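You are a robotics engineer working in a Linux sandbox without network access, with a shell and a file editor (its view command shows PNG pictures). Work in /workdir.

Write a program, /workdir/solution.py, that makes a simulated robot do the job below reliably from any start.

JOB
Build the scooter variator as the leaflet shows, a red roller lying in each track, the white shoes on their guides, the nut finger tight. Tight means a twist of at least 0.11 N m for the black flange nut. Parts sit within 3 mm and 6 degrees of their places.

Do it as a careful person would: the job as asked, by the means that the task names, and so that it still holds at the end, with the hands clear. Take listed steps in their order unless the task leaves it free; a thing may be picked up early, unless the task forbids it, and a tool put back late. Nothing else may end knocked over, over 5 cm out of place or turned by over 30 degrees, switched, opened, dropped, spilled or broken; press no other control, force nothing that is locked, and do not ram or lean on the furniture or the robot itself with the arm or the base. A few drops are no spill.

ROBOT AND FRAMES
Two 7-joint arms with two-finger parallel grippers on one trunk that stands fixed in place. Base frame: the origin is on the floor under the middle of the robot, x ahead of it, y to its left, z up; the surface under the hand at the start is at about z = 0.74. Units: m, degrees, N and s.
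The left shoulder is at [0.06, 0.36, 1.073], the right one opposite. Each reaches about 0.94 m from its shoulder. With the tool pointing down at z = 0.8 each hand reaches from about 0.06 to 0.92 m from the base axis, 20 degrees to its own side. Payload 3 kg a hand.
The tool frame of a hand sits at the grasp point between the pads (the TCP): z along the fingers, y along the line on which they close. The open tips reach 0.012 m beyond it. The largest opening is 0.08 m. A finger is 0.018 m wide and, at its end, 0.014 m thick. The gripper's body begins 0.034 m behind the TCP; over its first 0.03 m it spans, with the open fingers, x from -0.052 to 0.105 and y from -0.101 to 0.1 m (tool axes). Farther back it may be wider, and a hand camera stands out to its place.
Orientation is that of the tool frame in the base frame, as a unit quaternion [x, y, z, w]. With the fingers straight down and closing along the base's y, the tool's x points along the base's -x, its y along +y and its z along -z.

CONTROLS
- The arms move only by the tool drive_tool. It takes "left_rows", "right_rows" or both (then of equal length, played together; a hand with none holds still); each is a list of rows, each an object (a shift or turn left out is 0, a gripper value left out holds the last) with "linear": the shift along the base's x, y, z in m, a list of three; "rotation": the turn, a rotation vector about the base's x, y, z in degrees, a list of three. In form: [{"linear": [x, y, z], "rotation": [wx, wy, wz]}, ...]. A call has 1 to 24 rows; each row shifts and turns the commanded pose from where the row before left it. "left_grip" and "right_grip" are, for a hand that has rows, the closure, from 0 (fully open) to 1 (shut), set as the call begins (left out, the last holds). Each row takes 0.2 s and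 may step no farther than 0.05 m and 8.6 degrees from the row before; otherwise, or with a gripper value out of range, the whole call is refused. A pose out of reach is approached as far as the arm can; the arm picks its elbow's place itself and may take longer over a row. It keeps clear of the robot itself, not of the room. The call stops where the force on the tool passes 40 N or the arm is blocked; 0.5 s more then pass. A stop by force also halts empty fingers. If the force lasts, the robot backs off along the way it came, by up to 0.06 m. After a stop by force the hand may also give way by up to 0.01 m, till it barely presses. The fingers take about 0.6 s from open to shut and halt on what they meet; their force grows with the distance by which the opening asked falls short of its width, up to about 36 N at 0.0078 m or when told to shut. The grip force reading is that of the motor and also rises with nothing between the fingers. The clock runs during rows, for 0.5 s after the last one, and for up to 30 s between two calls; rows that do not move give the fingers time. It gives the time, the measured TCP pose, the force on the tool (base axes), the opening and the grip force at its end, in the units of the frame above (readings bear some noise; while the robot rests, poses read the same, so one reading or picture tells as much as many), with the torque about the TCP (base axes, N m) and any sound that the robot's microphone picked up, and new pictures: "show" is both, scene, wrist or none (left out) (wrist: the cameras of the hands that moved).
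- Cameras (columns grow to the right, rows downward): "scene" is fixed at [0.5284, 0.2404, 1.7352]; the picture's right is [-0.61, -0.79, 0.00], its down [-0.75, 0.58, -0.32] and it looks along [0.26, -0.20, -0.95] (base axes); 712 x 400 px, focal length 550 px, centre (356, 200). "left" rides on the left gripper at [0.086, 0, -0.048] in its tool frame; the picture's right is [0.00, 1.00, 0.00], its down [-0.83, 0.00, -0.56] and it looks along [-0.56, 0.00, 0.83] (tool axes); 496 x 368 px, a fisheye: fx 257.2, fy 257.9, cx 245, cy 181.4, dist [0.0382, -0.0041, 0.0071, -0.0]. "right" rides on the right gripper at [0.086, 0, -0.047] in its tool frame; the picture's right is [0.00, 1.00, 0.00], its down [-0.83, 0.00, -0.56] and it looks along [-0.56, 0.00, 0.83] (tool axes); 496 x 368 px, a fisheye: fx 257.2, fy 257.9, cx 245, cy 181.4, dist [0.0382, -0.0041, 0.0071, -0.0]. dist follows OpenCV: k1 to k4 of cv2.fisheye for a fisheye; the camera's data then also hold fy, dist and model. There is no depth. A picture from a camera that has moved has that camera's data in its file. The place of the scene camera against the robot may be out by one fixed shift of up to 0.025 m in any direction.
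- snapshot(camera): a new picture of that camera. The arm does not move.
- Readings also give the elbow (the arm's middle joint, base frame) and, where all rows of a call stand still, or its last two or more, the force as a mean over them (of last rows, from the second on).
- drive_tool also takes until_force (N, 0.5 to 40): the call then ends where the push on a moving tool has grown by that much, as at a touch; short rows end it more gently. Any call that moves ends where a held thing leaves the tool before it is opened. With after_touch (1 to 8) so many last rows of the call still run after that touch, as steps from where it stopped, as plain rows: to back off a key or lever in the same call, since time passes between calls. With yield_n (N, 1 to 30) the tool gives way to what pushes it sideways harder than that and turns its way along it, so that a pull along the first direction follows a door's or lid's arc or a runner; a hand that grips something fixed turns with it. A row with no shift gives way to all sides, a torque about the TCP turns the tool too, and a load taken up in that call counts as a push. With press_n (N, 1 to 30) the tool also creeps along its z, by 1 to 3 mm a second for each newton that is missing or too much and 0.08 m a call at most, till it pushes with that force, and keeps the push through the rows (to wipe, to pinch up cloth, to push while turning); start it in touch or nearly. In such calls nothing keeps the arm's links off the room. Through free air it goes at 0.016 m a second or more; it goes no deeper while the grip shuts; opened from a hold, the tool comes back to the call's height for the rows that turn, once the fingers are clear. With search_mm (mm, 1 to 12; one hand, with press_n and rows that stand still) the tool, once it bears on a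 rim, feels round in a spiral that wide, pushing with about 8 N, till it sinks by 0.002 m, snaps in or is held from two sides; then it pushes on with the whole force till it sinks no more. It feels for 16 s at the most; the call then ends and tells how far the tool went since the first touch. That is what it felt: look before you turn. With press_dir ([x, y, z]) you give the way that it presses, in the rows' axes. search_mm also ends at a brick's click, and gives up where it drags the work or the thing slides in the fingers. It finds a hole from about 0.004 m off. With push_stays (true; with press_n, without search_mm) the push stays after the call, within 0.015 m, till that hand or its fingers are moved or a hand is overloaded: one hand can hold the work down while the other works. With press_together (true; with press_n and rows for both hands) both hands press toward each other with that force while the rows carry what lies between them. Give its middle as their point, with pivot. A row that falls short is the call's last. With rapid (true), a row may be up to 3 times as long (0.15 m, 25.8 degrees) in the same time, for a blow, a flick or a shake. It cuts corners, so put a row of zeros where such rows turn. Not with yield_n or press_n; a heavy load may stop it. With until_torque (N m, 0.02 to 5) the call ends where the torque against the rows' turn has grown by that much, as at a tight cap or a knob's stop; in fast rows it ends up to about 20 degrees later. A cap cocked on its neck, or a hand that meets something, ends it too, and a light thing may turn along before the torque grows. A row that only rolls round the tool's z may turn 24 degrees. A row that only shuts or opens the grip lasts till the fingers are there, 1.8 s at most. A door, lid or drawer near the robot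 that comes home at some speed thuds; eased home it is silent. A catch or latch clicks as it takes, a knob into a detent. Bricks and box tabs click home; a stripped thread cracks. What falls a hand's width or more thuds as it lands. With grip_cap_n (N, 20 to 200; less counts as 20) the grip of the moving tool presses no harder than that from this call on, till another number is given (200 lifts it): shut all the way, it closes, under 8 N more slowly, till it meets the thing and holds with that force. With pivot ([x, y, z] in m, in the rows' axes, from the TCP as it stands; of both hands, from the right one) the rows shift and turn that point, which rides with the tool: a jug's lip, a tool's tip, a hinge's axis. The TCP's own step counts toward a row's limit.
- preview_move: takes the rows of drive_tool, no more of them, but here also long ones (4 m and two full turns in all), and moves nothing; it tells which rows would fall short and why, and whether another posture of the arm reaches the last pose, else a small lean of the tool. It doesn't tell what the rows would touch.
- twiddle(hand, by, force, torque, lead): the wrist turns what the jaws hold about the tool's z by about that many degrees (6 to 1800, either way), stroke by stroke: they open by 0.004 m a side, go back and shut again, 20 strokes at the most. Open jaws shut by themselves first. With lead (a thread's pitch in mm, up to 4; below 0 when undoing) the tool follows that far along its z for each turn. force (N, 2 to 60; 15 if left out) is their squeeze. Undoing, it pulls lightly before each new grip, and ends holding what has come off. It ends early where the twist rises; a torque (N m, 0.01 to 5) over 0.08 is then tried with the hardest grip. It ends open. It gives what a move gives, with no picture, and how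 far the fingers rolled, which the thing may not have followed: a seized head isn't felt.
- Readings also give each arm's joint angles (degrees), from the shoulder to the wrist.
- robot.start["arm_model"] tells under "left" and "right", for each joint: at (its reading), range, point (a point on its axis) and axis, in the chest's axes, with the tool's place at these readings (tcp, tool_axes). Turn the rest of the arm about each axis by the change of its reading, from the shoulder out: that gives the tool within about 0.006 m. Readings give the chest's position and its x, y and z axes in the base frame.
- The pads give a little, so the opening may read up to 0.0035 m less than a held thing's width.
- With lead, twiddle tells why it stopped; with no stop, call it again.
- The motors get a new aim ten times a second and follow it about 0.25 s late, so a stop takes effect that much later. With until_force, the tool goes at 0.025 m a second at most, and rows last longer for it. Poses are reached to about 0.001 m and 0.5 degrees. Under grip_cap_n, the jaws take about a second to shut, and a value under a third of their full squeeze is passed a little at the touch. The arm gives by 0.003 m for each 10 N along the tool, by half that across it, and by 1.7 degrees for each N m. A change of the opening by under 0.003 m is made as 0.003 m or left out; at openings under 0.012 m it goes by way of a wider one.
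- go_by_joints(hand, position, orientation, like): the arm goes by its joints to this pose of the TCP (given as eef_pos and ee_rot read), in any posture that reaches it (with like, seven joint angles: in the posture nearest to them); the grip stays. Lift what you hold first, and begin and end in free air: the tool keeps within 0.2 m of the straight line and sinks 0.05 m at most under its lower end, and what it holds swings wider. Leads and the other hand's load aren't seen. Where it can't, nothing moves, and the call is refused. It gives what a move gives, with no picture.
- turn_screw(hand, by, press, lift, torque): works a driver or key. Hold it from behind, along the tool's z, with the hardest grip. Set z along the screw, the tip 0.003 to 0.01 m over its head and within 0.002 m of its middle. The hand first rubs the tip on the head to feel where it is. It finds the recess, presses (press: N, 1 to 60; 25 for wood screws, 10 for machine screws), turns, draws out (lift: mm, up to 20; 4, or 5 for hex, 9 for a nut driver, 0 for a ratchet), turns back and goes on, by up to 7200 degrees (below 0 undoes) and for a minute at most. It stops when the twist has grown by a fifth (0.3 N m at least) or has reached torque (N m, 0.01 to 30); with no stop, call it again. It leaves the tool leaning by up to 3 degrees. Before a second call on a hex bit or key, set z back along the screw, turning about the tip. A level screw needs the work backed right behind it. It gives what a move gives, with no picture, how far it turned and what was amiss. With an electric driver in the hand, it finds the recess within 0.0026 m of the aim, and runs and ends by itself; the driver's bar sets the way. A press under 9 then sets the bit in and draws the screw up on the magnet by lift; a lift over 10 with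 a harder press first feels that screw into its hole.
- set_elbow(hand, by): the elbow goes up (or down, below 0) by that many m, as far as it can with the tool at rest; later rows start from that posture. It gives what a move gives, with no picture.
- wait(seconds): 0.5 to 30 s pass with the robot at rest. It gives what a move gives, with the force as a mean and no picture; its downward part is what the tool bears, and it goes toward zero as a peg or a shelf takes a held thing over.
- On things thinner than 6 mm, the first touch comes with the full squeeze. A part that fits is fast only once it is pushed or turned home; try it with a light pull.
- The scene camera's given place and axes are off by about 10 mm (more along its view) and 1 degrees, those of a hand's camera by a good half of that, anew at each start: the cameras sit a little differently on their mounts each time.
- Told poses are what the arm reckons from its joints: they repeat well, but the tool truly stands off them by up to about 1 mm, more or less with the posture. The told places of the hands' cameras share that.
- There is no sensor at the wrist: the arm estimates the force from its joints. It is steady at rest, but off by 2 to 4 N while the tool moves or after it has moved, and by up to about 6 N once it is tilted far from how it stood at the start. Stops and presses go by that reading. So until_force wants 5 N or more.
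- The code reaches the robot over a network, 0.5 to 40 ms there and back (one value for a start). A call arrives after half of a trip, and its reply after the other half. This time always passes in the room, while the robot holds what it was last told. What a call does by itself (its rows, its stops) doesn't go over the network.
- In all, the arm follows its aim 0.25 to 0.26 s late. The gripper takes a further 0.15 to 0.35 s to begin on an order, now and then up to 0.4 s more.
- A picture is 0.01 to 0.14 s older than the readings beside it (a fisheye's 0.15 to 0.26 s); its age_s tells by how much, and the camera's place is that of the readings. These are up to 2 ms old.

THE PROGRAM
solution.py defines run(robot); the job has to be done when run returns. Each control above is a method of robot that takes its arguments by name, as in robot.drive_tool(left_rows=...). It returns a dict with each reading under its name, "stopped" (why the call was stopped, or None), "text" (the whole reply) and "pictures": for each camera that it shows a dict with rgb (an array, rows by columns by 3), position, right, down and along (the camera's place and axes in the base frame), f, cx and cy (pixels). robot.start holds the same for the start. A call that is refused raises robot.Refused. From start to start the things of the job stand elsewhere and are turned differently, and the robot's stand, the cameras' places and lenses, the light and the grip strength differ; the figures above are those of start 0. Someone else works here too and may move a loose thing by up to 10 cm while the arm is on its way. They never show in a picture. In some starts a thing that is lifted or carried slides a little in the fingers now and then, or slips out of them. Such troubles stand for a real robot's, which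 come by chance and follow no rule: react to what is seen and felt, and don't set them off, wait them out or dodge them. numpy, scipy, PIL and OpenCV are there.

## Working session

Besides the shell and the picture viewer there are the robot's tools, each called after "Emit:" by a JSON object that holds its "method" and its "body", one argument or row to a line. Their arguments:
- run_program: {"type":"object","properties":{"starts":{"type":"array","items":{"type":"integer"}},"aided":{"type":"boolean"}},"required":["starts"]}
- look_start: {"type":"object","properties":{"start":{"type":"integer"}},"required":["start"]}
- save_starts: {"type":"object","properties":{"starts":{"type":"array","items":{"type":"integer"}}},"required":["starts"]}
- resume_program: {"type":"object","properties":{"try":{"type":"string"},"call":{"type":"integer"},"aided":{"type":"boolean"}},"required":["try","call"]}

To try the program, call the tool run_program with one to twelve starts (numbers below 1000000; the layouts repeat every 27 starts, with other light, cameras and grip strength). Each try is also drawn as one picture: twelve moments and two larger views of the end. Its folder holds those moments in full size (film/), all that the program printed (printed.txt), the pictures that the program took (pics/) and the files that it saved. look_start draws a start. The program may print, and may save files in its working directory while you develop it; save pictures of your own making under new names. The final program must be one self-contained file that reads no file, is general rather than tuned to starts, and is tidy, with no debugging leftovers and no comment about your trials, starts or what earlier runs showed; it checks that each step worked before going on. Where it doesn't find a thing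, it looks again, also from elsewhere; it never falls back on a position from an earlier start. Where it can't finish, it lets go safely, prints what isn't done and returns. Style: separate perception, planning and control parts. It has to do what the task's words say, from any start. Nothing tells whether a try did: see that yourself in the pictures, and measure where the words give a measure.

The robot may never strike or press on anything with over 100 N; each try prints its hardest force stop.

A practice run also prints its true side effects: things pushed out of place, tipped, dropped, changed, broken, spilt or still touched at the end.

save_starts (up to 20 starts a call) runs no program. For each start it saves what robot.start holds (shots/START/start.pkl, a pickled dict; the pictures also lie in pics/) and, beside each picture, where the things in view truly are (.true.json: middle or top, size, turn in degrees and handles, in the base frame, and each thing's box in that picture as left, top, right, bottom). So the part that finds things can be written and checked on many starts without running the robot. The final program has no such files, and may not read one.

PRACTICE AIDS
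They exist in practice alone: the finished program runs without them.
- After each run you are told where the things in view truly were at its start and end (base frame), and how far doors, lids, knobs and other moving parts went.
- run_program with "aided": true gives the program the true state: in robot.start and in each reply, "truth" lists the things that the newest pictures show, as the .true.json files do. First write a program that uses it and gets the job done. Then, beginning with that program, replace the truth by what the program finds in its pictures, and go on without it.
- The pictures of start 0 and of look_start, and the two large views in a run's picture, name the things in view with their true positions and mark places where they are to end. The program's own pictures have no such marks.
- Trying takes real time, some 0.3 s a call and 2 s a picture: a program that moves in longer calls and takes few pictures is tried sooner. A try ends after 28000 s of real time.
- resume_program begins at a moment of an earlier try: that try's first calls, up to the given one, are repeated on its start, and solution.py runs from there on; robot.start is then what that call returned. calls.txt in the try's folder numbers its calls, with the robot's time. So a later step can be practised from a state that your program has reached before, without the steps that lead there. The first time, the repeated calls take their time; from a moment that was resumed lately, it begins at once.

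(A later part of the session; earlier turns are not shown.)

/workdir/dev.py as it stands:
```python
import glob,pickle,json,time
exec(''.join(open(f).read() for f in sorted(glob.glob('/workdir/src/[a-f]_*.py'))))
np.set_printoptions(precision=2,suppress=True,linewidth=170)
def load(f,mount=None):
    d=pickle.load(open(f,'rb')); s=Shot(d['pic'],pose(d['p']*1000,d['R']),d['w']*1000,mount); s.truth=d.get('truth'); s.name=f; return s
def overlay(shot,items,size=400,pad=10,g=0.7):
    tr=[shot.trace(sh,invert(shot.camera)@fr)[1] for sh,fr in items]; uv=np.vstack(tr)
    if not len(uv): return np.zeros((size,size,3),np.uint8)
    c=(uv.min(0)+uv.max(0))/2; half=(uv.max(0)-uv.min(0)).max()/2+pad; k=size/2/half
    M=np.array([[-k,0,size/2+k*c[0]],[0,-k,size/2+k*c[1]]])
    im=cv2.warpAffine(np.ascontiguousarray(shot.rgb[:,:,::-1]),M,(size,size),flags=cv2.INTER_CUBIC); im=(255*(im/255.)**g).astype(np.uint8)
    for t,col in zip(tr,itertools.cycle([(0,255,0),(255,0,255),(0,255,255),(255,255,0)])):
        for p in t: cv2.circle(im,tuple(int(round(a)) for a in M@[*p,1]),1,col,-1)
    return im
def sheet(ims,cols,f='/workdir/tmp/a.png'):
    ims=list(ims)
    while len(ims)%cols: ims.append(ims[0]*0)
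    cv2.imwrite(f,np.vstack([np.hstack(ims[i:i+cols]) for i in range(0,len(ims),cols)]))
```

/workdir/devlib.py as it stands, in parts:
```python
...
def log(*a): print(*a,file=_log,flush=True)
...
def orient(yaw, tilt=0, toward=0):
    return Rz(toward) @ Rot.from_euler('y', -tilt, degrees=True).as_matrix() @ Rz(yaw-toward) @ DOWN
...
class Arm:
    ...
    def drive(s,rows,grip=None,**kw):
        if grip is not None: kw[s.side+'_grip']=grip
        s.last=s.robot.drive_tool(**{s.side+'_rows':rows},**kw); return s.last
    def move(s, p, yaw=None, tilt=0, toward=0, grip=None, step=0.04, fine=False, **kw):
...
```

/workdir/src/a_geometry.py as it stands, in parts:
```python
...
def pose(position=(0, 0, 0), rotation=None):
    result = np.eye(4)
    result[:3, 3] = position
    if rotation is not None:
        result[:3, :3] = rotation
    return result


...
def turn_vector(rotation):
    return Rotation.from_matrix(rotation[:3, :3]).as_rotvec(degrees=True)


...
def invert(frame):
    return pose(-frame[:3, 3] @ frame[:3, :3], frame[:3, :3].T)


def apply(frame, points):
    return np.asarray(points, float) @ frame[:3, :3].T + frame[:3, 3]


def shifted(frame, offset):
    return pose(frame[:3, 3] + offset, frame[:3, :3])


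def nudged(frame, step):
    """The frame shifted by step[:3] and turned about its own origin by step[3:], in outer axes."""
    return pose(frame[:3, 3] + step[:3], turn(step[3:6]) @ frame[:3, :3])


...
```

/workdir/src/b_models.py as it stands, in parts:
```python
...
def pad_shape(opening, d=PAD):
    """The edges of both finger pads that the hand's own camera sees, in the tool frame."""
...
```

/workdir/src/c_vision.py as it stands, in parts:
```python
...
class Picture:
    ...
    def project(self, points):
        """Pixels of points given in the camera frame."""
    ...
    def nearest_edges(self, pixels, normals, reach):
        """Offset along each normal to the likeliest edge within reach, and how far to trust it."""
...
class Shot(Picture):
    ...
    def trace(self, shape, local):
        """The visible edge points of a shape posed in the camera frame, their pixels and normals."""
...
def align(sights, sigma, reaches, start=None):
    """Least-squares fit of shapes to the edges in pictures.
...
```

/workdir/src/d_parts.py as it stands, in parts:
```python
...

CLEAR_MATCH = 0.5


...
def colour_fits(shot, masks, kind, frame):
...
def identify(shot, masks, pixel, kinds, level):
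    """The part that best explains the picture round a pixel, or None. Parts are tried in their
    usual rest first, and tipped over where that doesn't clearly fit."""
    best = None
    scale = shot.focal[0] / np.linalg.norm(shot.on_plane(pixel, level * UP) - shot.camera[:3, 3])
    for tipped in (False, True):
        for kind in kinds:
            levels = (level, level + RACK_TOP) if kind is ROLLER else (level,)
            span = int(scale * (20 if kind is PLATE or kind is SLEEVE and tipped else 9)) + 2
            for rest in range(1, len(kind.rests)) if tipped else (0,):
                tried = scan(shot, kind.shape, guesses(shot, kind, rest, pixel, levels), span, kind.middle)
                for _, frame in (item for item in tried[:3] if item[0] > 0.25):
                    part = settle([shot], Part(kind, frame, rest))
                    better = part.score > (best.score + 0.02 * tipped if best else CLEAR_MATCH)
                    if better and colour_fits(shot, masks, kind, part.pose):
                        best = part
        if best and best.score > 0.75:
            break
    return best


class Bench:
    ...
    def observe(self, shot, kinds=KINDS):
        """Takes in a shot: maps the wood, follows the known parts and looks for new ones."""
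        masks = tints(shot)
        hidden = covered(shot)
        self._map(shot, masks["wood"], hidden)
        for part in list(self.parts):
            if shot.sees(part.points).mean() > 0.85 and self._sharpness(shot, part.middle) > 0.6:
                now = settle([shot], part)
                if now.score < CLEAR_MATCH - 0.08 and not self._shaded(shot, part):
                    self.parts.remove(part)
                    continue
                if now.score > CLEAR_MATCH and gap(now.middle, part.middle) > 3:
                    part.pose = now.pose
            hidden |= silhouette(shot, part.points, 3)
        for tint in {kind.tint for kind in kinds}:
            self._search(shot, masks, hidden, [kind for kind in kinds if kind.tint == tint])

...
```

View /workdir/tmp/a.png

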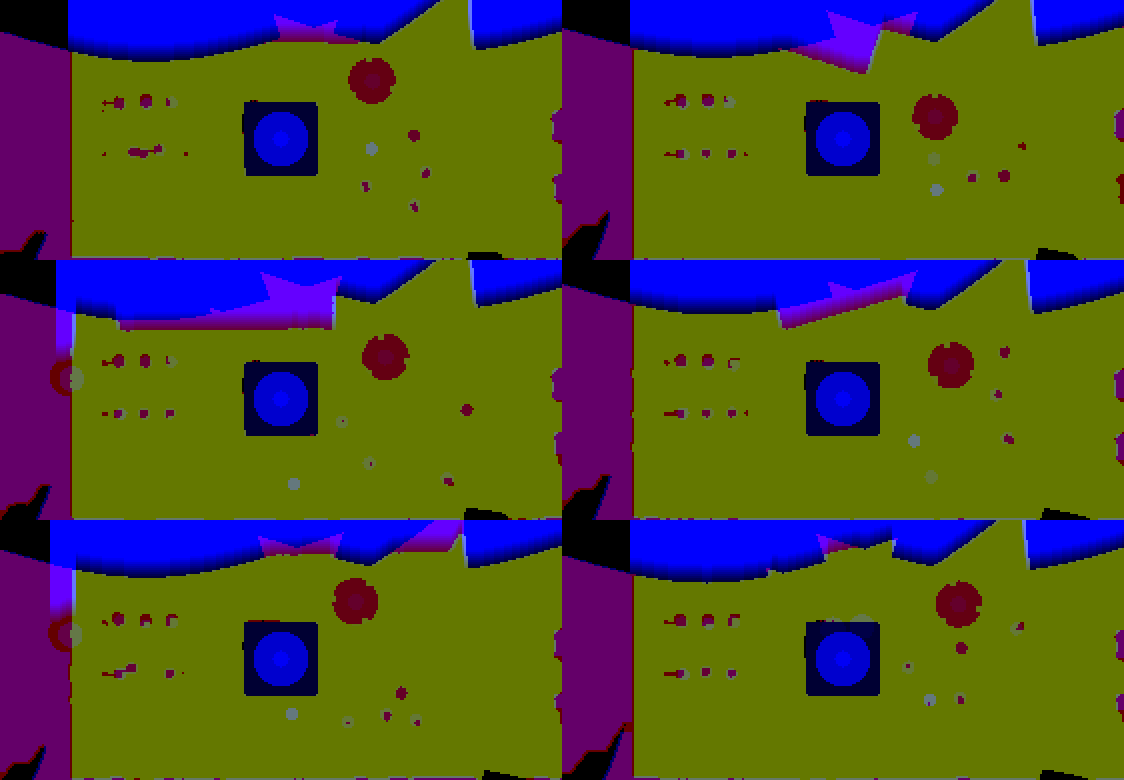

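```bash
cd /workdir; python - <<'E'
s=open('src/d_parts.py').read()
s=s.replace("CLEAR_MATCH = 0.5\n","FAIR_MATCH, CLEAR_MATCH = 0.42, 0.62\n")
s=s.replace('''                    better = part.score > (best.score + 0.02 * tipped if best else CLEAR_MATCH)
                    if better and colour_fits(shot, masks, kind, part.pose):
                        best = part
        if best and best.score > 0.75:
            break
''','''                    if part.score > bar and colour_fits(shot, masks, kind, part.pose):
                        best, bar = part, part.score
        bar = max(CLEAR_MATCH, bar + 0.1 / scale)
''')
s=s.replace("    best = None\n    scale","    best, bar = None, FAIR_MATCH\n    scale")
s=s.replace("now.score < CLEAR_MATCH - 0.08","now.score < FAIR_MATCH - 0.05").replace("now.score > CLEAR_MATCH and gap","now.score > FAIR_MATCH and gap")
open('src/d_parts.py','w').write(s)
E
python t8.py
cat > solution.py <<'E'
import sys; sys.path.insert(0,'/workdir')
from devlib import *
def run(robot):
    L, R = Arm(robot,'left'), Arm(robot,'right')
    R.move([0.5,-0.4,1.02],0)
    Z={'linear':[0,0,0]}
    def err(p,Rt):
        return (p-L.p), Rot.from_matrix(Rt@L.R.T).as_rotvec(degrees=True)
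    for p,yaw in (([0.785,0.06,0.90],0),([0.77,0.09,0.90],-60),([0.68,0.2,0.85],60)):
        p=np.array(p); Rt=orient(yaw)
        L.move(p+[0,0,0.03],yaw); L.move(p,yaw)
        log('--- still corrections')
        for i in range(5):
            d,w=err(p,Rt); L.drive([dict(linear=d.tolist(),rotation=w.tolist()),Z,Z]); d,w=err(p,Rt); log(np.round(d*1e3,2),np.round(w,2),L.last['left_force'])
        L.last=robot.wait(seconds=1); d,w=err(p,Rt); log('wait',np.round(d*1e3,2),np.round(w,2))
        log('--- descending 3mm')
        for i in range(7):
            q=p-[0,0,0.003*i]; d,w=err(q,Rt); d[2]=-0.003
            L.drive([dict(linear=(d/2).tolist(),rotation=(w/2).tolist())]*2+[Z]); d,w=err(q-[0,0,0.003],Rt); log(np.round(d*1e3,2),np.round(w,2),L.last['left_force'])
        log('--- guarded 15mm')
        L.drive([dict(linear=[0,0,-0.003])]*5+[Z],until_force=6); d,w=err(p-[0,0,0.036],Rt); log(np.round(d*1e3,2),np.round(w,2),L.last['left_force'],L.last['stopped'])
        L.last=robot.wait(seconds=1); d,w=err(p-[0,0,0.036],Rt); log('wait',np.round(d*1e3,2),np.round(w,2))
        L.move(p+[0,0,0.03],yaw)
    log(L.last['text'])
E
```

```text
1 13 9s nut 0.68 e1.0; ram 0.67 e1.4; rol 0.58 e4.9 BAD(757,334); rol 0.63 e3.3; rol 0.67 e4.0; rol 0.75 e1.2; rol 0.75 e1.4; rol 0.76 e5.0 BAD(760,355); sho 0.57 e0.5; sho 0.60 e0.5; sho 0.60 e0.8; sle 0.47 e142.6 BAD(727,27); sle 0.72 e1.4
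2 12 9s nut1 0.86 e1.9; ram 0.74 e2.0; rol 0.58 e2.1; rol 0.63 e3.9; rol 0.64 e0.4; rol 0.66 e0.2; rol 0.66 e3.5; rol 0.70 e1.4; sho 0.59 e1.0; sho 0.61 e0.9; sho 0.62 e0.8; sle 0.81 e0.5
4 12 10s nut 0.70 e2.8; ram 0.57 e2.6; rol 0.62 e3.4; rol 0.62 e3.9; rol 0.63 e0.3; rol 0.64 e4.2 BAD(755,284); rol 0.69 e3.6; rol 0.70 e3.3; sho 0.54 e1.8; sho 0.56 e1.4; sho 0.61 e1.7; sle 0.62 e0.4
6 12 10s nut 0.76 e1.1; ram 0.70 e1.2; rol 0.62 e3.5; rol 0.64 e2.9; rol 0.65 e3.3; rol 0.67 e0.9; rol 0.69 e1.4; rol 0.70 e0.9; sho 0.56 e1.2; sho 0.60 e0.8; sho 0.73 e1.2; sle 0.77 e1.5
10 12 9s nut 0.85 e1.3; ram 0.72 e0.9; rol 0.60 e3.0; rol 0.61 e0.6; rol 0.64 e1.4; rol 0.67 e4.4 BAD(755,284); rol 0.69 e3.5; rol 0.71 e4.1 BAD(765,357); sho 0.48 e1.1; sho 0.51 e1.1; sho 0.62 e1.1; sle 0.70 e2.4
12 12 10s nut 0.69 e0.5; ram 0.56 e1.8; rol 0.63 e1.2; rol 0.64 e5.0 BAD(759,334); rol 0.65 e3.7; rol 0.71 e3.9; rol 0.72 e4.0; rol 0.74 e0.8; sho 0.61 e0.4; sho 0.66 e1.4; sho 0.70 e1.2; sle 0.76 e0.6
```

Emit:
{"method": "run_program", "body": {
  "starts": [0],
  "aided": true
}}

```text
start 0: the program ran to its end; ended at 71 s after 55 calls; force stops 0; side effects: none; picture: runs/007_start0/film.png
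truly, at the start (base frame, m): pulley sleeve middle [0.665, -0.001, 0.761], turned -65.0 degrees; ramp plate middle [0.869, -0.165, 0.747], turned -63.0 degrees; red roller weight middle [0.755, 0.38, 0.757], turned -90.0 degrees; red roller weight middle [0.755, 0.33, 0.757], turned -90.0 degrees; red roller weight middle [0.755, 0.28, 0.757], turned -90.0 degrees; red roller weight middle [0.855, 0.38, 0.757], turned -90.0 degrees; red roller weight middle [0.848, 0.33, 0.757], turned -90.0 degrees; red roller weight middle [0.855, 0.28, 0.757], turned -90.0 degrees; white guide shoe middle [0.679, -0.193, 0.749], turned -14.0 degrees; white guide shoe middle [0.664, -0.239, 0.749], turned 26.0 degrees; white guide shoe middle [0.741, -0.312, 0.749], turned 25.0 degrees; black flange nut middle [0.91, -0.28, 0.746], turned -77.0 degrees
truly, at the end (base frame, m): pulley sleeve middle [0.665, -0.001, 0.761], turned -65.0 degrees; ramp plate middle [0.869, -0.165, 0.747], turned -63.0 degrees; red roller weight middle [0.755, 0.38, 0.757], turned -90.0 degrees; red roller weight middle [0.755, 0.33, 0.757], turned -90.0 degrees; red roller weight middle [0.755, 0.28, 0.757], turned -90.0 degrees; red roller weight middle [0.855, 0.38, 0.757], turned -90.0 degrees; red roller weight middle [0.848, 0.33, 0.757], turned -90.0 degrees; red roller weight middle [0.855, 0.28, 0.757], turned -90.0 degrees; white guide shoe middle [0.679, -0.193, 0.749], turned -14.0 degrees; white guide shoe middle [0.664, -0.239, 0.749], turned 26.0 degrees; white guide shoe middle [0.741, -0.312, 0.749], turned 25.0 degrees; black flange nut middle [0.91, -0.28, 0.746], turned -77.0 degrees; black damper rubber middle [0.685, -0.492, 0.754], turned -90.0 degrees; black damper rubber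 middle [0.685, -0.577, 0.754], turned -90.0 degrees; leaflet middle [1.078, 0.134, 0.873], turned -91.0 degrees; black damper rubber middle [0.81, -0.492, 0.754], turned -90.0 degrees
```

```bash
cd /workdir; grep -v '^mv' runs/007_start0/log.txt | cut -c1-700
```

```text
--- still corrections
[-0.3  0.4  0.6] [0.   0.   0.11] [-0.8, -1.2, -0.3]
[ 0.5 -0.3 -0.8] [0.   0.   0.11] [0.3, -0.6, -0.4]
[0.  0.3 0.4] [ 0.    0.   -0.46] [-0.8, -0.6, 0.2]
[0.  0.3 0.3] [0.   0.   0.11] [-0.5, -0.8, 0.1]
[-0.7 -0.3 -0.5] [0.   0.   0.11] [-0.5, -0.7, -0.2]
wait [-0.7 -0.3 -0.6] [0.   0.   0.11]
--- descending 3mm
[ 0.6 -0.3 -0.2] [0.   0.   0.11] [-0.4, 0.3, -0.1]
[-0.4  0.3 -0.1] [0.   0.   0.11] [0.1, 0.1, 0.1]
[ 0.6 -0.4 -0.6] [ 0.    0.   -0.34] [-1.0, -0.3, 0.1]
[-0.1  0.5 -0.7] [0.   0.   0.11] [-0.1, -0.2, -0.1]
[-0.2  0.3 -0.6] [0.   0.   0.11] [-0.8, 0.0, -0.2]
[ 0.2 -0.3 -0.5] [ 0.    0.   -0.34] [-0.7, -0.5, 0.4]
[-0.4 -0.1 -1.3] [0.   0.   0.11] [0.0, -0.9, -0.5]
--- guarded 15mm
[ 0.   0.2 -0.5] [0.   0.   0.11] [0.3, 0.5, 0.1] None
wait [ 0.   0.1 -0.5] [0.   0.   0.11]
--- still corrections
[ 0.   0.5 -0.1] [ 0.04 -0.16 -0.1 ] [0.2, -0.5, -0.4]
[ 0.3 -1.  -0.2] [ 0.09  0.61 -0.1 ] [-0.1, -0.7, -0.5]
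[ 0.   0.4 -0.1] [ 0.04 -0.16  0.41] [-0.5, -0.3, -0.6]
[ 0.   0.5 -0.2] [-0.3   0.17 -0.1 ] [-0.8, -0.9, 0.7]
[-0.2  0.2 -0.2] [ 0.04 -0.16 -0.1 ] [-0.9, -0.6, 0.1]
wait [-0.2  0.2 -0.3] [ 0.04 -0.16 -0.1 ]
--- descending 3mm
[ 0.1 -0.4  0.2] [ 0.04 -0.16 -0.1 ] [-0.8, -0.7, 0.6]
[ 0.  -0.5 -0.5] [ 0.04 -0.16 -0.1 ] [-0.7, -0.5, -0.2]
[0.1 1.  0.1] [0.13 0.45 0.26] [0.0, -1.0, -0.4]
[ 0.1 -0.6  0.3] [-0.1   0.06  0.16] [-0.2, 0.2, 0.4]
[ 0.4 -0.2  0.1] [ 0.14 -0.21 -0.1 ] [-0.2, 0.0, 0.6]
[0.  0.2 0. ] [ 0.14 -0.21 -0.1 ] [-0.9, 0.0, -0.4]
[-0.5 -0.2 -0.6] [-0.3   0.17 -0.1 ] [-1.3, -0.2, 0.3]
--- guarded 15mm
[-0.4  0.  -0.1] [-0.3   0.17 -0.1 ] [-0.1, -0.2, -0.2] None
wait [-0.4  0.1 -0.3] [-0.3   0.17 -0.1 ]
--- still corrections
[0.7 0.3 1.1] [ 0.16 -0.04 -0.  ] [-0.6, -0.6, -0.1]
[-0.6  0.1  0.1] [-0.37  0.18 -0.1 ] [-1.2, 0.2, -0.5]
[ 0.1 -0.6  0.1] [ 0.06 -0.1   0.51] [-1.0, -0.1, -0.1]
[0.5 0.2 0.1] [ 0.06 -0.1  -0.  ] [-0.8, -0.2, -0.8]
[-0.3  0.3 -0.1] [ 0.06 -0.1  -0.  ] [-0.7, 0.3, -0.9]
wait [-0.3  0.3 -0.1] [ 0.06 -0.1  -0.  ]
--- descending 3mm
[ 0.   0.2 -0.8] [ 0.06 -0.1  -0.1 ] [-1.0, 0.1, 0.2]
[-0.5 -0.2 -0.5] [-0.27  0.24 -0.  ] [-0.6, -0.7, 0.4]
[0.3 0.3 0.2] [ 0.06 -0.1  -0.1 ] [-0.7, -0.2, 0.3]
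[-0.2 -0.6  0.1] [ 0.06 -0.1  -0.1 ] [-1.0, 0.5, 0.2]
[ 0.3  0.1 -0.5] [ 0.06 -0.1  -0.  ] [-0.4, 0.5, -0.6]
[-0.1 -0.2 -0.3] [-0.37  0.18 -0.  ] [-0.7, 0.3, -0.8]
[ 0.   0.  -0.5] [ 0.16 -0.04 -0.  ] [-0.7, 0.0, -0.3]
--- guarded 15mm
[-0.1 -0.1  0.1] [ 0.16 -0.04 -0.  ] [-0.7, -0.1, 1.4] None
wait [ 0.  -0.1  0. ] [ 0.16 -0.04 -0.  ]
clock: 70.9
left_eef_pos: [0.6798, 0.1997, 0.8802]
left_ee_rot: [-0.5, 0.866, -0.001, 0.0]
left_force: [-0.3, 0.6, -0.5]
left_moment: [-0.18, -0.02, 0.06]
left_gripper_width: 0.0799
left_gripper_force: 0.0
left_joint angles: [17.8, 29.5, -3.5, 106.9, 2.6, 43.7, 72.8]
left_elbow: [0.2781, 0.296, 1.3078]
right_eef_pos: [0.4995, -0.4001, 1.0196]
right_ee_rot: [-0.002, 1.0, -0.002, 0.002]
right_force: [-0.8, 1.3, -2.9]
right_moment: [-0.2, 0.0, -0.04]
right_gripper_width: 0.0799
right_gripper_force: 0.0
right_joint angles: [4.4, -14.8, -9.4, 142.9, -3.3, 51.6, -2.9]
right_elbow: [0.0589, -0.374, 1.3991]
left joints allow a turn about the tool's z of: [310.0, -70.0]
chest position: [-0.0001, 0.0, 1.073]
chest axes: [[1.0, 0.0001, 0.0], [-0.0001, 1.0, -0.0001], [0.0, 0.0001, 1.0]]
```

```bash
cd /workdir; cat > solution.py <<'E'
import sys; sys.path.insert(0,'/workdir')
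from devlib import *
def run(robot):
    L, R = Arm(robot,'left'), Arm(robot,'right')
    R.move([0.5,-0.4,1.02],0)
    Z={'linear':[0,0,0]}
    p=np.array([0.785,0.06,0.86]); Rt=orient(0)
    L.move(p+[0,0,0.03],0); L.move(p,0); L.last=robot.wait(seconds=1)
    def rec(): return np.r_[(L.p-p)*1e3,Rot.from_matrix(L.R@Rt.T).as_rotvec(degrees=True)]
    for name,d,w in (('x',[0.0002,0,0],[0,0,0]),('y',[0,0.0002,0],[0,0,0]),('z',[0,0,-0.0002],[0,0,0]),('rz',[0,0,0],[0,0,0.1]),('ry',[0,0,0],[0,0.1,0])):
        out=[rec()]
        for s in [1]*12+[-1]*12:
            L.drive([dict(linear=(s*np.array(d)).tolist(),rotation=(s*np.array(w)).tolist()),Z]); out.append(rec())
        log(name)
        for k,r in enumerate(np.array(out).T):
            if np.ptp(r)>0.12: log(' ',k,' '.join('%.1f'%a for a in r))
E
```

```text
(no output)
```

Emit:
{"method": "run_program", "body": {
  "starts": [0]
}}

```text
start 0: the program ran to its end; ended at 119 s after 124 calls; force stops 0; side effects: none; picture: runs/008_start0/film.png
truly, at the start (base frame, m): pulley sleeve middle [0.665, -0.001, 0.761], turned -65.0 degrees; ramp plate middle [0.869, -0.165, 0.747], turned -63.0 degrees; red roller weight middle [0.755, 0.38, 0.757], turned -90.0 degrees; red roller weight middle [0.755, 0.33, 0.757], turned -90.0 degrees; red roller weight middle [0.755, 0.28, 0.757], turned -90.0 degrees; red roller weight middle [0.855, 0.38, 0.757], turned -90.0 degrees; red roller weight middle [0.848, 0.33, 0.757], turned -90.0 degrees; red roller weight middle [0.855, 0.28, 0.757], turned -90.0 degrees; white guide shoe middle [0.679, -0.193, 0.749], turned -14.0 degrees; white guide shoe middle [0.664, -0.239, 0.749], turned 26.0 degrees; white guide shoe middle [0.741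, -0.312, 0.749], turned 25.0 degrees; black flange nut middle [0.91, -0.28, 0.746], turned -77.0 degrees
truly, at the end (base frame, m): pulley sleeve middle [0.665, -0.001, 0.761], turned -65.0 degrees; ramp plate middle [0.869, -0.165, 0.747], turned -63.0 degrees; red roller weight middle [0.755, 0.38, 0.757], turned -90.0 degrees; red roller weight middle [0.755, 0.33, 0.757], turned -90.0 degrees; red roller weight middle [0.755, 0.28, 0.757], turned -90.0 degrees; red roller weight middle [0.855, 0.38, 0.757], turned -90.0 degrees; red roller weight middle [0.848, 0.33, 0.757], turned -90.0 degrees; red roller weight middle [0.855, 0.28, 0.757], turned -90.0 degrees; white guide shoe middle [0.679, -0.193, 0.749], turned -14.0 degrees; white guide shoe middle [0.664, -0.239, 0.749], turned 26.0 degrees; white guide shoe middle [0.741, -0.312, 0.749], turned 25.0 degrees; black flange nut middle [0.91, -0.28, 0.746], turned -77.0 degrees; leaflet middle [1.078, 0.134, 0.873], turned -91.0 degrees; black damper rubber middle [0.685, -0.492, 0.754], turned -90.0 degrees; black damper rubber middle [0.685, -0.577, 0.754], turned -90.0 degrees; black damper rubber middle [0.81, -0.492, 0.754], turned -90.0 degrees
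```

```bash
cd /workdir; grep -v '^mv' runs/008_start0/log.txt | cut -c1-700
```

```text
x
  0 0.5 0.4 0.4 0.4 1.7 1.7 1.7 1.7 1.7 1.7 2.5 2.6 3.0 3.0 3.0 2.5 1.8 1.7 1.7 1.7 1.7 1.7 0.6 0.6 0.6
  1 0.0 0.0 0.0 0.0 0.0 0.0 0.0 0.0 0.0 0.0 -0.4 -0.4 0.4 0.4 0.3 -0.7 -0.1 -0.1 -0.1 -0.1 0.0 -0.1 0.2 0.1 0.2
  2 -1.6 -1.6 -1.6 -1.6 -1.9 -1.7 -1.8 -1.8 -1.8 -1.8 -1.8 -1.4 -1.5 -1.4 -1.4 -1.5 -1.4 -1.7 -1.6 -1.7 -1.7 -1.7 -2.1 -2.0 -2.0
y
  0 0.6 0.6 0.6 0.6 0.4 0.4 0.4 0.4 0.4 0.4 0.4 0.4 0.2 0.2 0.2 0.2 0.2 0.2 0.2 0.2 0.2 0.2 0.5 0.5 0.5
  1 0.2 0.2 0.2 0.2 1.4 1.4 1.4 1.4 1.4 1.4 1.4 1.4 2.7 2.6 2.7 1.5 1.5 1.5 1.5 1.5 1.5 1.5 0.0 0.0 0.0
  2 -2.0 -2.0 -2.0 -2.0 -1.9 -1.9 -1.9 -1.9 -1.9 -1.9 -1.9 -1.9 -1.9 -2.0 -2.0 -2.0 -1.9 -1.9 -1.9 -1.9 -1.9 -1.9 -1.9 -1.8 -1.8
z
  0 0.5 0.5 0.5 0.5 0.5 0.6 0.6 0.6 0.6 0.6 0.4 0.5 0.5 0.5 0.5 0.5 0.4 0.4 0.4 0.4 0.4 0.6 0.6 0.6 0.6
  1 0.0 0.0 0.0 0.0 0.0 -0.1 -0.1 -0.1 -0.1 -0.1 -0.2 -0.1 -0.1 -0.1 -0.1 -0.1 -0.2 -0.1 -0.1 -0.2 -0.2 -0.2 -0.1 -0.2 -0.2
  2 -1.8 -1.8 -1.8 -1.8 -1.8 -3.0 -2.9 -2.9 -2.9 -2.9 -4.0 -3.9 -3.9 -3.9 -3.9 -3.9 -2.8 -2.9 -2.9 -2.9 -2.9 -1.8 -2.0 -1.9 -1.9
rz
  5 -0.1 -0.1 0.3 0.3 0.3 0.3 0.3 0.9 0.9 0.9 0.9 0.9 1.4 1.4 1.4 0.9 0.9 0.9 0.9 0.9 0.3 0.3 0.3 0.3 0.3
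ry
  0 0.5 0.5 0.5 0.5 0.5 0.6 0.4 0.5 0.5 0.5 -0.1 0.1 0.0 0.0 0.0 0.0 0.0 0.0 0.0 0.6 0.6 0.6 0.6 0.6 0.6
  1 -0.3 -0.3 -0.3 -0.3 -0.3 -0.5 -0.4 -0.4 -0.4 -0.4 0.3 0.1 0.1 0.1 0.1 0.1 0.1 0.1 0.1 0.0 0.0 0.0 0.0 0.0 0.0
  2 -1.9 -1.9 -1.9 -1.9 -1.9 -1.3 -1.6 -1.6 -1.6 -1.6 -2.1 -1.5 -1.6 -1.6 -1.6 -1.6 -1.6 -1.6 -1.6 -1.7 -1.8 -1.8 -1.8 -1.8 -1.8
  4 0.0 0.0 0.0 0.0 0.0 0.5 0.5 0.5 0.5 0.5 1.0 0.9 0.9 0.9 0.9 0.9 0.9 0.9 0.9 0.2 0.2 0.2 0.2 0.2 0.2
  5 0.3 0.3 0.3 0.3 0.3 0.0 0.0 0.0 0.0 0.0 0.0 0.0 0.0 0.0 0.0 0.0 0.0 0.0 0.0 0.0 0.0 0.0 0.0 0.0 0.0
```

```bash
cd /workdir; cat > solution.py <<'E'
import sys; sys.path.insert(0,'/workdir')
from devlib import *
def run(robot):
    L, R = Arm(robot,'left'), Arm(robot,'right')
    cmd=[L.p*1e3,L.R]
    od=L.drive
    def drive(rows,*a,**k):
        for r in rows:
            cmd[0]=cmd[0]+np.array(r.get('linear',[0,0,0]))*1e3; cmd[1]=Rot.from_rotvec(r.get('rotation',[0,0,0]),degrees=True).as_matrix()@cmd[1]
        return od(rows,*a,**k)
    L.drive=drive
    R.move([0.5,-0.4,1.02],0)
    Z={'linear':[0,0,0]}
    def row(d,w=(0,0,0)): return dict(linear=(np.array(d)/1e3).tolist(),rotation=list(map(float,w)))
    def f(v): return ' '.join('%5.1f'%a for a in v)
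    def lag(): return np.r_[L.p*1e3-cmd[0],Rot.from_matrix(L.R@cmd[1].T).as_rotvec(degrees=True)]
    for p,yaw,tilt in (([785,60,860],0,0),([765,95,850],-60,0),([825,60,850],-180,12)):
        p=np.array(p,float); Rt=orient(yaw,tilt)
        def err(q): return np.r_[L.p*1e3-q,Rot.from_matrix(L.R@Rt.T).as_rotvec(degrees=True)]
        L.move(p/1e3+[0,0,0.03],yaw,tilt); log('lag',f(lag())); L.move(p/1e3,yaw,tilt); log('lag',f(lag()))
        for name,side in (('A',np.zeros(3)),('B',np.array([1.5,1.5,0]))):
            for off in ([0,0,0],[0.4,-0.4,0],[-0.3,0.5,0]):
                q=p+off
                for i in range(2):
                    e=err(q); up=side+[0,0,5]
                    L.drive([row(up-e[:3],-e[3:]),Z,row(-up),Z]); log(name,i,f(err(q)[:3]),'| lag',f(lag()))
            L.drive([row([0,0,-5])]*2+[Z],until_force=6); log('  guarded',f(err(q-[0,0,10])),'| lag',f(lag()))
            L.drive([row([0,0,10]),Z])
E
```

```text
(no output)
```

Emit:
{"method": "run_program", "body": {
  "starts": [0],
  "aided": true
}}

```text
start 0: the program ran to its end; ended at 74 s after 55 calls; force stops 0; side effects: none; picture: runs/009_start0/film.png
truly, at the start (base frame, m): pulley sleeve middle [0.665, -0.001, 0.761], turned -65.0 degrees; ramp plate middle [0.869, -0.165, 0.747], turned -63.0 degrees; red roller weight middle [0.755, 0.38, 0.757], turned -90.0 degrees; red roller weight middle [0.755, 0.33, 0.757], turned -90.0 degrees; red roller weight middle [0.755, 0.28, 0.757], turned -90.0 degrees; red roller weight middle [0.855, 0.38, 0.757], turned -90.0 degrees; red roller weight middle [0.848, 0.33, 0.757], turned -90.0 degrees; red roller weight middle [0.855, 0.28, 0.757], turned -90.0 degrees; white guide shoe middle [0.679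, -0.193, 0.749], turned -14.0 degrees; white guide shoe middle [0.664, -0.239, 0.749], turned 26.0 degrees; white guide shoe middle [0.741, -0.312, 0.749], turned 25.0 degrees; black flange nut middle [0.91, -0.28, 0.746], turned -77.0 degrees
truly, at the end (base frame, m): pulley sleeve middle [0.665, -0.001, 0.761], turned -65.0 degrees; ramp plate middle [0.869, -0.165, 0.747], turned -63.0 degrees; red roller weight middle [0.755, 0.38, 0.757], turned -90.0 degrees; red roller weight middle [0.755, 0.33, 0.757], turned -90.0 degrees; red roller weight middle [0.755, 0.28, 0.757], turned -90.0 degrees; red roller weight middle [0.855, 0.38, 0.757], turned -90.0 degrees; red roller weight middle [0.848, 0.33, 0.757], turned -90.0 degrees; red roller weight middle [0.855, 0.28, 0.757], turned -90.0 degrees; white guide shoe middle [0.679, -0.193, 0.749], turned -14.0 degrees; white guide shoe middle [0.664, -0.239, 0.749], turned 26.0 degrees; white guide shoe middle [0.741, -0.312, 0.749], turned 25.0 degrees; black flange nut middle [0.91, -0.28, 0.746], turned -77.0 degrees; leaflet middle [1.078, 0.134, 0.873], turned -91.0 degrees; black damper rubber middle [0.685, -0.492, 0.754], turned -90.0 degrees; black damper rubber middle [0.685, -0.577, 0.754], turned -90.0 degrees; black damper rubber middle [0.81, -0.492, 0.754], turned -90.0 degrees
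```

```bash
cd /workdir; grep -v '^mv' runs/009_start0/log.txt | cut -c1-700
```

```text
lag  -0.4   0.0   2.1   0.1   0.1  -0.1
lag   0.1   0.0   0.3   0.1   0.2  -0.2
A 0   0.3   0.2   0.2 | lag   0.4   0.2   0.5   0.1   0.2   0.1
A 1   0.0  -0.7  -0.1 | lag   0.4  -0.5   0.4   0.1   0.2   0.0
A 0  -0.1   0.6  -0.1 | lag   0.3   0.1   0.3   0.1   0.2  -0.1
A 1  -0.2   0.2   0.3 | lag   0.1   0.3   0.6   0.1   0.2  -0.2
A 0  -0.2  -0.2  -0.2 | lag  -0.1   0.1   0.4   0.1   0.1   0.2
A 1  -0.2  -0.3   0.2 | lag  -0.3  -0.2   0.6   0.1  -0.0   0.1
  guarded  -0.0  -0.3   0.0   0.0  -0.1  -0.1 | lag  -0.1  -0.2   0.4   0.1  -0.0   0.1
B 0   0.5  -0.3  -0.3 | lag   0.2  -0.2   0.3   0.1  -0.1  -0.0
B 1  -0.2   0.5   0.3 | lag   0.0   0.3   0.6   0.1  -0.2  -0.1
B 0   0.0   0.1   0.3 | lag   0.0   0.4   0.9   0.1  -0.3  -0.2
B 1   0.3  -0.2  -0.2 | lag   0.3   0.2   0.7   0.0   0.0   0.1
B 0  -0.0  -0.4   0.0 | lag   0.3  -0.2   0.7   0.2   0.1  -0.0
B 1  -0.0  -0.1  -0.1 | lag   0.3  -0.3   0.6   0.1  -0.2  -0.1
  guarded  -0.5   0.1   0.1  -0.1  -0.3  -0.1 | lag  -0.2  -0.1   0.8   0.1  -0.2  -0.1
lag  -0.4   0.2   0.6   0.1  -0.1  -0.5
lag  -0.5  -0.6   0.6   0.2  -0.0  -0.3
A 0   0.6   0.0   0.2 | lag   0.1  -0.6   0.8   0.4   0.0  -0.0
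A 1  -0.3   0.6  -0.5 | lag  -0.2   0.0   0.3   0.0   0.1  -0.1
A 0   0.2   0.3  -0.4 | lag  -0.0   0.3  -0.1   0.1  -0.2  -0.2
A 1  -0.1  -0.6   0.5 | lag  -0.1  -0.3   0.4   0.0  -0.2  -0.1
A 0   0.1  -0.3   0.0 | lag  -0.0  -0.6   0.4  -0.1  -0.1   0.1
A 1  -0.2   0.1   0.0 | lag  -0.2  -0.5   0.4  -0.2  -0.1  -0.2
  guarded  -0.3   0.3  -0.3  -0.1   0.1  -0.3 | lag  -0.3  -0.3   0.1  -0.2  -0.1  -0.2
B 0   0.1   0.5  -0.3 | lag  -0.0  -0.1   0.4   0.0  -0.2  -0.1
B 1  -0.6  -0.3   0.3 | lag  -0.6  -0.4   0.7   0.2  -0.3   0.0
B 0   0.9   0.1  -0.3 | lag   0.3  -0.3   0.4  -0.0  -0.0   0.1
B 1   0.1   0.5  -0.3 | lag   0.4   0.2   0.1   0.1  -0.1  -0.1
B 0   0.0  -0.3   0.4 | lag   0.4  -0.1   0.5   0.2  -0.1  -0.4
B 1  -0.1  -0.3   0.0 | lag   0.3  -0.4   0.5   0.2  -0.0  -0.1
  guarded  -0.4  -0.2  -0.5   0.1   0.1   0.3 | lag  -0.0  -0.3  -0.0   0.2  -0.0  -0.1
lag   1.1  -0.3   1.4  -0.1  -0.2  -0.3
lag   0.1  -0.5   1.7   0.3  -0.1  -0.3
A 0   0.3   0.2  -0.4 | lag   0.4  -0.3   1.3   0.1   0.3  -0.2
A 1  -0.1  -0.4   0.0 | lag   0.3  -0.7   1.3   0.1  -0.0  -0.0
A 0  -0.1   0.1  -0.3 | lag   0.2  -0.6   1.0   0.1  -0.3   0.1
A 1  -0.1  -0.2   0.2 | lag   0.1  -0.8   1.2  -0.0   0.1   0.2
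A 0   0.5   0.3   0.0 | lag   0.6  -0.5   1.2  -0.1  -0.1  -0.1
A 1   0.4   0.2  -0.2 | lag   1.0  -0.3   1.0   0.1  -0.0   0.2
  guarded  -0.3  -0.4  -0.6   0.2   0.2   0.3 | lag   0.3  -0.9   0.6   0.1   0.1   0.2
B 0  -0.3  -0.5   0.2 | lag   0.5  -0.7   1.0   0.0  -0.2  -0.1
B 1   0.0   0.0   0.0 | lag   0.5  -0.7   1.0   0.3  -0.0   0.1
B 0   0.2   0.0   0.1 | lag   0.7  -0.7   1.1  -0.1   0.1  -0.2
B 1  -0.6   0.5  -0.1 | lag   0.1  -0.2   1.0  -0.1  -0.1   0.0
B 0   0.2  -0.4   0.0 | lag   0.3  -0.6   1.0   0.0  -0.2  -0.1
B 1   0.2  -0.4   0.0 | lag   0.5  -1.0   1.0   0.1  -0.2  -0.2
  guarded  -0.2  -0.3   0.0   0.1  -0.0  -0.1 | lag   0.1  -0.9   1.0   0.1  -0.2  -0.2
```

```bash
cd /workdir; cat > t9.py <<'E'
from dev import *
from scipy.optimize import least_squares
cals=pickle.load(open('tmp/cals.pkl','rb'))
TRUE=pose((785,60,740))
sets=[]
for (st,side),(m0,fx) in cals.items():
    shots=[load(f'runs/006_start{st}/{side}{k}.pkl',m0) for k in range(5 if side=='L' else 4)]
    tm=[invert(s.hand)@s.told for s in shots]
    t=pose(np.mean([a[:3,3] for a in tm],0),Rotation.from_matrix([a[:3,:3] for a in tm]).mean().as_matrix())
    for s in shots: s.hand=s.told@invert(t)
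    sig=[3,3,3,1,1,1]+[0.4,0.4,0.3,0.05,0.05,0.1]+[0.25,0.25,0.25,0.06,0.06,0.06]*len(shots)
    sights=[(s,sh,lambda x,k=k,h=s.hand: invert(nudged(h,x[12+6*k:])@nudged(m0,x))@nudged(TRUE,x[6:])) for k,s in enumerate(shots) for sh in (BASE,PULLEY)]
    x=align(sights,sig,(4,3,2,1.5)); m=nudged(m0,x)
    print(st,side,'dm',x[:6],'fx',x[6:9],'rot vs told',turn_vector(m[:3,:3]@t[:3,:3].T))
    for s in shots: s.mount=m
    sets.append(shots)
keys=list(PAD); v=np.array([PAD[k] for k in keys]+[0,0,0,0.])
def pts(v,s): return pad_shape(s.opening,dict(zip(keys,v)))
for it,reach in enumerate((3,2,2)):
    obs=[]
    for i,shots in enumerate(sets):
        for s in shots:
            p,px,n=s.trace(pts(v,s),invert(s.mount)); o,t=s.nearest_edges(px,n,reach); obs.append((i,s,px+o[:,None]*n,n,t))
    def res(z):
        dm=z[len(v):].reshape(-1,3)
        r=[((s.project(apply(invert(shifted(s.mount,dm[i])),pts(z,s).points))-q)*n).sum(1)*t for i,s,q,n,t in obs]
        return np.r_[np.concatenate(r),(z[:len(v)]-v0)/1.0,dm.ravel()*3]
    v0=np.array([PAD[k] for k in keys]+[0,0,0,0.])
    r=least_squares(res,np.r_[v,np.zeros(3*len(sets))],loss='soft_l1',f_scale=0.5,max_nfev=8); v=r.x[:len(v)]
    print(dict(zip(keys,np.round(v,2))),np.median(np.abs(r.fun)),r.x[len(v):].reshape(-1,3).mean(0),r.x[len(v):].reshape(-1,3).std(0))
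sheet([overlay(s,[(pts(v,s),s.hand)],size=500) for s in (sets[0][3],sets[3][2],sets[4][3])],3)
E
python t9.py
```

```text
1 L dm [-0.85  0.35 -0.07 -0.02  0.14  0.28] fx [0.23 1.02 0.33] rot vs told [-0.12 -0.37  0.1 ]
1 R dm [-0.84 -0.19 -1.04 -0.05  0.19 -0.09] fx [-0.26  0.34 -0.  ] rot vs told [-0.18 -0.1   0.12]
2 L dm [-1.14  0.54 -1.61  0.03  0.37  0.16] fx [-0.16 -0.84  0.14] rot vs told [-0.21  0.01 -0.23]
2 R dm [-1.13  0.31 -0.37  0.02  0.31  0.03] fx [-0.22  0.95  0.1 ] rot vs told [-0.41  0.17 -0.  ]
4 L dm [-0.94  0.77 -1.43  0.09  0.35  0.34] fx [0.37 0.38 0.2 ] rot vs told [-0.67  0.34  0.14]
4 R dm [-1.56  0.21 -2.09 -0.1   0.44  0.18] fx [-0.43  0.87 -0.01] rot vs told [ 0.26  0.34 -0.05]
6 L dm [-0.55  0.69 -1.64  0.05  0.21  0.17] fx [ 0.35 -0.63  0.32] rot vs told [-0.   -0.09 -0.11]
6 R dm [-0.99  0.49 -1.5   0.02  0.32  0.14] fx [-0.78  0.28 -0.08] rot vs told [ 0.36 -0.15 -0.23]
10 L dm [-0.78  0.63 -1.87  0.07  0.24  0.14] fx [-1.07 -0.09  0.1 ] rot vs told [ 0.19 -0.46 -0.35]
10 R dm [-0.94  0.64 -1.49  0.06  0.24  0.18] fx [ 0.08 -0.61 -0.09] rot vs told [ 0.35 -0.45 -0.06]
12 L dm [-0.7   0.42 -1.45  0.03  0.23  0.25] fx [0.56 0.96 0.17] rot vs told [-0.17 -0.11 -0.38]
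12 R dm [-1.28  0.89 -1.46  0.08  0.4   0.28] fx [-0.12  0.21 -0.03] rot vs told [0.84 0.06 0.21]
{'a': np.float64(8.67), 'zt': np.float64(10.48), 'zb': np.float64(-5.41), 'zf': np.float64(-5.0), 'yt': np.float64(9.35), 'yb': np.float64(9.56), 'yc': np.float64(8.05), 'yd': np.float64(8.06), 'ot': np.float64(14.26), 'ob': np.float64(14.51)} 0.14156986177333553 [ 0.01 -0.09 -0.1 ] [0.08 0.14 0.45]
{'a': np.float64(8.53), 'zt': np.float64(10.22), 'zb': np.float64(-5.43), 'zf': np.float64(-5.19), 'yt': np.float64(9.39), 'yb': np.float64(9.53), 'yc': np.float64(8.03), 'yd': np.float64(8.03), 'ot': np.float64(14.33), 'ob': np.float64(14.44)} 0.15035669518799333 [-0.11 -0.09 -0.09] [0.1  0.14 0.47]
{'a': np.float64(8.52), 'zt': np.float64(10.18), 'zb': np.float64(-5.43), 'zf': np.float64(-5.21), 'yt': np.float64(9.39), 'yb': np.float64(9.52), 'yc': np.float64(8.02), 'yd': np.float64(8.03), 'ot': np.float64(14.33), 'ob': np.float64(14.43)} 0.15080353877717237 [-0.12 -0.09 -0.09] [0.1  0.14 0.45]
```

View /workdir/tmp/a.png

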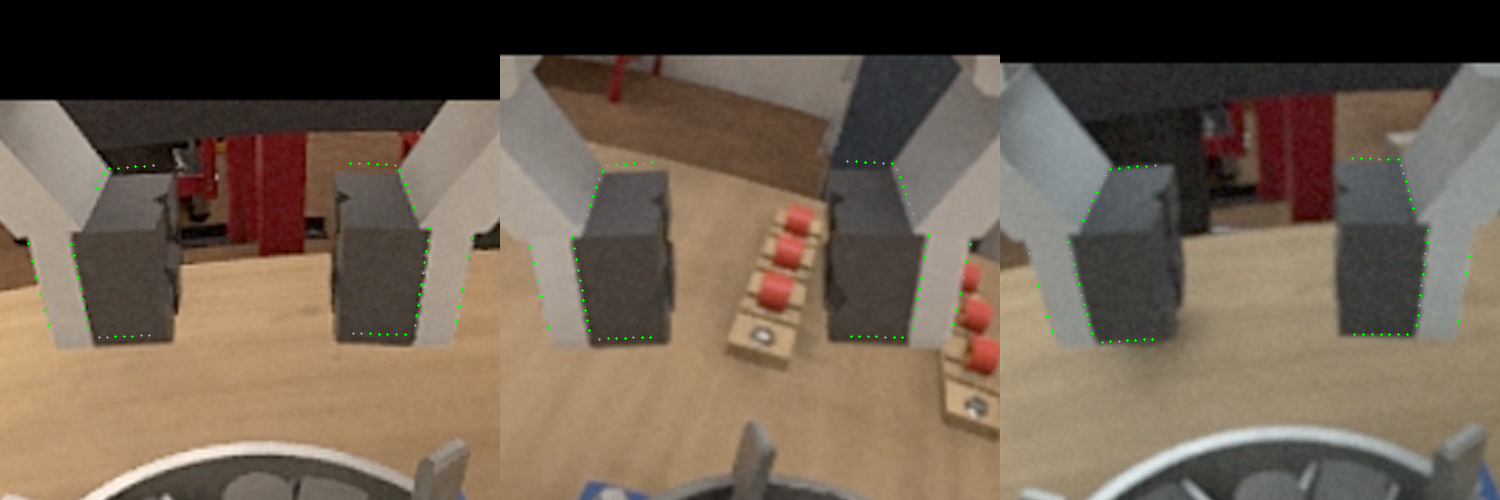

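```bash
cd /workdir; for s in 1 2 4 6 10 12; do grep TOUCH runs/006_start$s/log.txt | sed -n '2,4p' | cut -c1-70; done; python - <<'E'
import pickle,numpy as np
c=pickle.load(open('/workdir/tmp/cals.pkl','rb'))
for k,(m,f) in c.items(): print(k,np.round(f[:3,3],1),end='; ')
E
```

```text
(1, 'L') [785.9  60.3 740.7]; (1, 'R') [785.3  60.5 739.5]; (2, 'L') [784.9  59.9 739.2]; (2, 'R') [785.   61.3 740.5]; (4, 'L') [785.2  60.  739.5]; (4, 'R') [785.7  60.8 739. ]; (6, 'L') [784.9  59.8 739.1]; (6, 'R') [784.5  60.7 739.1]; (10, 'L') [784.6  59.8 738.8]; (10, 'R') [785.8  59.5 739. ]; (12, 'L') [785.2  60.3 739.2]; (12, 'R') [785.5  60.5 739.4]; grep: runs/006_start1/log.txt: No such file or directory
grep: runs/006_start2/log.txt: No such file or directory
grep: runs/006_start4/log.txt: No such file or directory
grep: runs/006_start6/log.txt: No such file or directory
grep: runs/006_start10/log.txt: No such file or directory
grep: runs/006_start12/log.txt: No such file or directory
```

```bash
cd /workdir; ls runs/006_start1 | head -30 | tr '\n' ' '; grep -l TOUCH -r runs/006* log.txt 2>/dev/null; grep TOUCH -rh runs/006* | cut -c1-90 | head -20
```

```text
L0.pkl L1.pkl L2.pkl L3.pkl L4.pkl Ltouch.pkl R0.pkl R1.pkl R2.pkl R3.pkl SL0.pkl SL1.pkl SR0.pkl SR1.pkl SR2.pkl calls.txt film film.png pics printed.txt solution.py runs/006_start1/solution.py
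runs/006_start1/printed.txt
runs/006_start10/solution.py
runs/006_start10/printed.txt
runs/006_start12/solution.py
runs/006_start12/printed.txt
runs/006_start2/solution.py
runs/006_start2/printed.txt
runs/006_start4/solution.py
runs/006_start4/printed.txt
runs/006_start6/solution.py
runs/006_start6/printed.txt
    L.last=robot.wait(seconds=0.5); L.rep('TOUCH0')
    L.drive([{'linear':[0,0,-0.0006]}]*20,until_force=8); L.rep('TOUCH1')
        L.last=robot.wait(seconds=0.5); L.rep('TOUCH2')
TOUCH0 l [0.6594 0.1802 0.7581] F [-1.2, -1.1, 1.7] w 0.0 29.5  35.2 [  0  44  17 107 -22 
TOUCH1 l [0.6597 0.1804 0.7534] F [0.5, -1.8, 1.5] w 0.0 28.8 stopped in row 15 (left hand
TOUCH2 l [0.6598 0.1803 0.7534] F [0.3, -1.8, 1.9] w 0.0 29.0  39.8 [  0  44  17 107 -23  
TOUCH2 l [0.6598 0.1803 0.7545] F [0.4, -1.8, 1.3] w 0.0 29.5  41.6 [  0  44  17 107 -23  
TOUCH2 l [0.6598 0.1803 0.7553] F [0.6, -1.7, 0.9] w 0.0 29.3  43.3 [  0  44  17 107 -23  
    L.last=robot.wait(seconds=0.5); L.rep('TOUCH0')
    L.drive([{'linear':[0,0,-0.0006]}]*20,until_force=8); L.rep('TOUCH1')
        L.last=robot.wait(seconds=0.5); L.rep('TOUCH2')
TOUCH0 l [0.6601 0.1807 0.7576] F [-0.6, -0.8, 1.7] w 0.0 30.8  34.2 [ -2  44  18 107 -23 
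TOUCH1 l [0.66   0.1803 0.752 ] F [0.0, 0.6, 1.5] w 0.0 31.0 stopped in row 16 (left hand)
TOUCH2 l [0.6602 0.1803 0.752 ] F [-0.1, 0.6, 1.6] w 0.0 31.0  39.1 [ -1  45  18 106 -23  
TOUCH2 l [0.6601 0.1805 0.753 ] F [-0.7, 0.6, 0.2] w 0.0 30.5  40.8 [ -1  45  18 106 -23  
TOUCH2 l [0.6602 0.1804 0.754 ] F [-0.2, 1.3, 0.1] w 0.0 31.1  42.6 [ -1  44  18 106 -23  
    L.last=robot.wait(seconds=0.5); L.rep('TOUCH0')
    L.drive([{'linear':[0,0,-0.0006]}]*20,until_force=8); L.rep('TOUCH1')
        L.last=robot.wait(seconds=0.5); L.rep('TOUCH2')
TOUCH0 l [0.6602 0.1799 0.7582] F [0.4, -2.4, 1.0] w 0.0 27.6  34.8 [ -3  44  19 107 -25  
```

```bash
cd /workdir; for s in 1 2 4 6 10 12; do grep TOUCH1 runs/006_start$s/printed.txt | cut -c1-50; done
```

```text
TOUCH1 l [0.6597 0.1804 0.7534] F [0.5, -1.8, 1.5]
TOUCH1 l [0.6599 0.1805 0.7522] F [-0.4, -0.8, 1.8
TOUCH1 l [0.6602 0.18   0.7525] F [1.4, 0.5, 1.7] 
TOUCH1 l [0.6605 0.18   0.7524] F [-1.6, -0.1, -0.
TOUCH1 l [0.66   0.1803 0.752 ] F [0.0, 0.6, 1.5] 
TOUCH1 l [0.6606 0.1801 0.7521] F [0.1, -3.0, 0.7]
```

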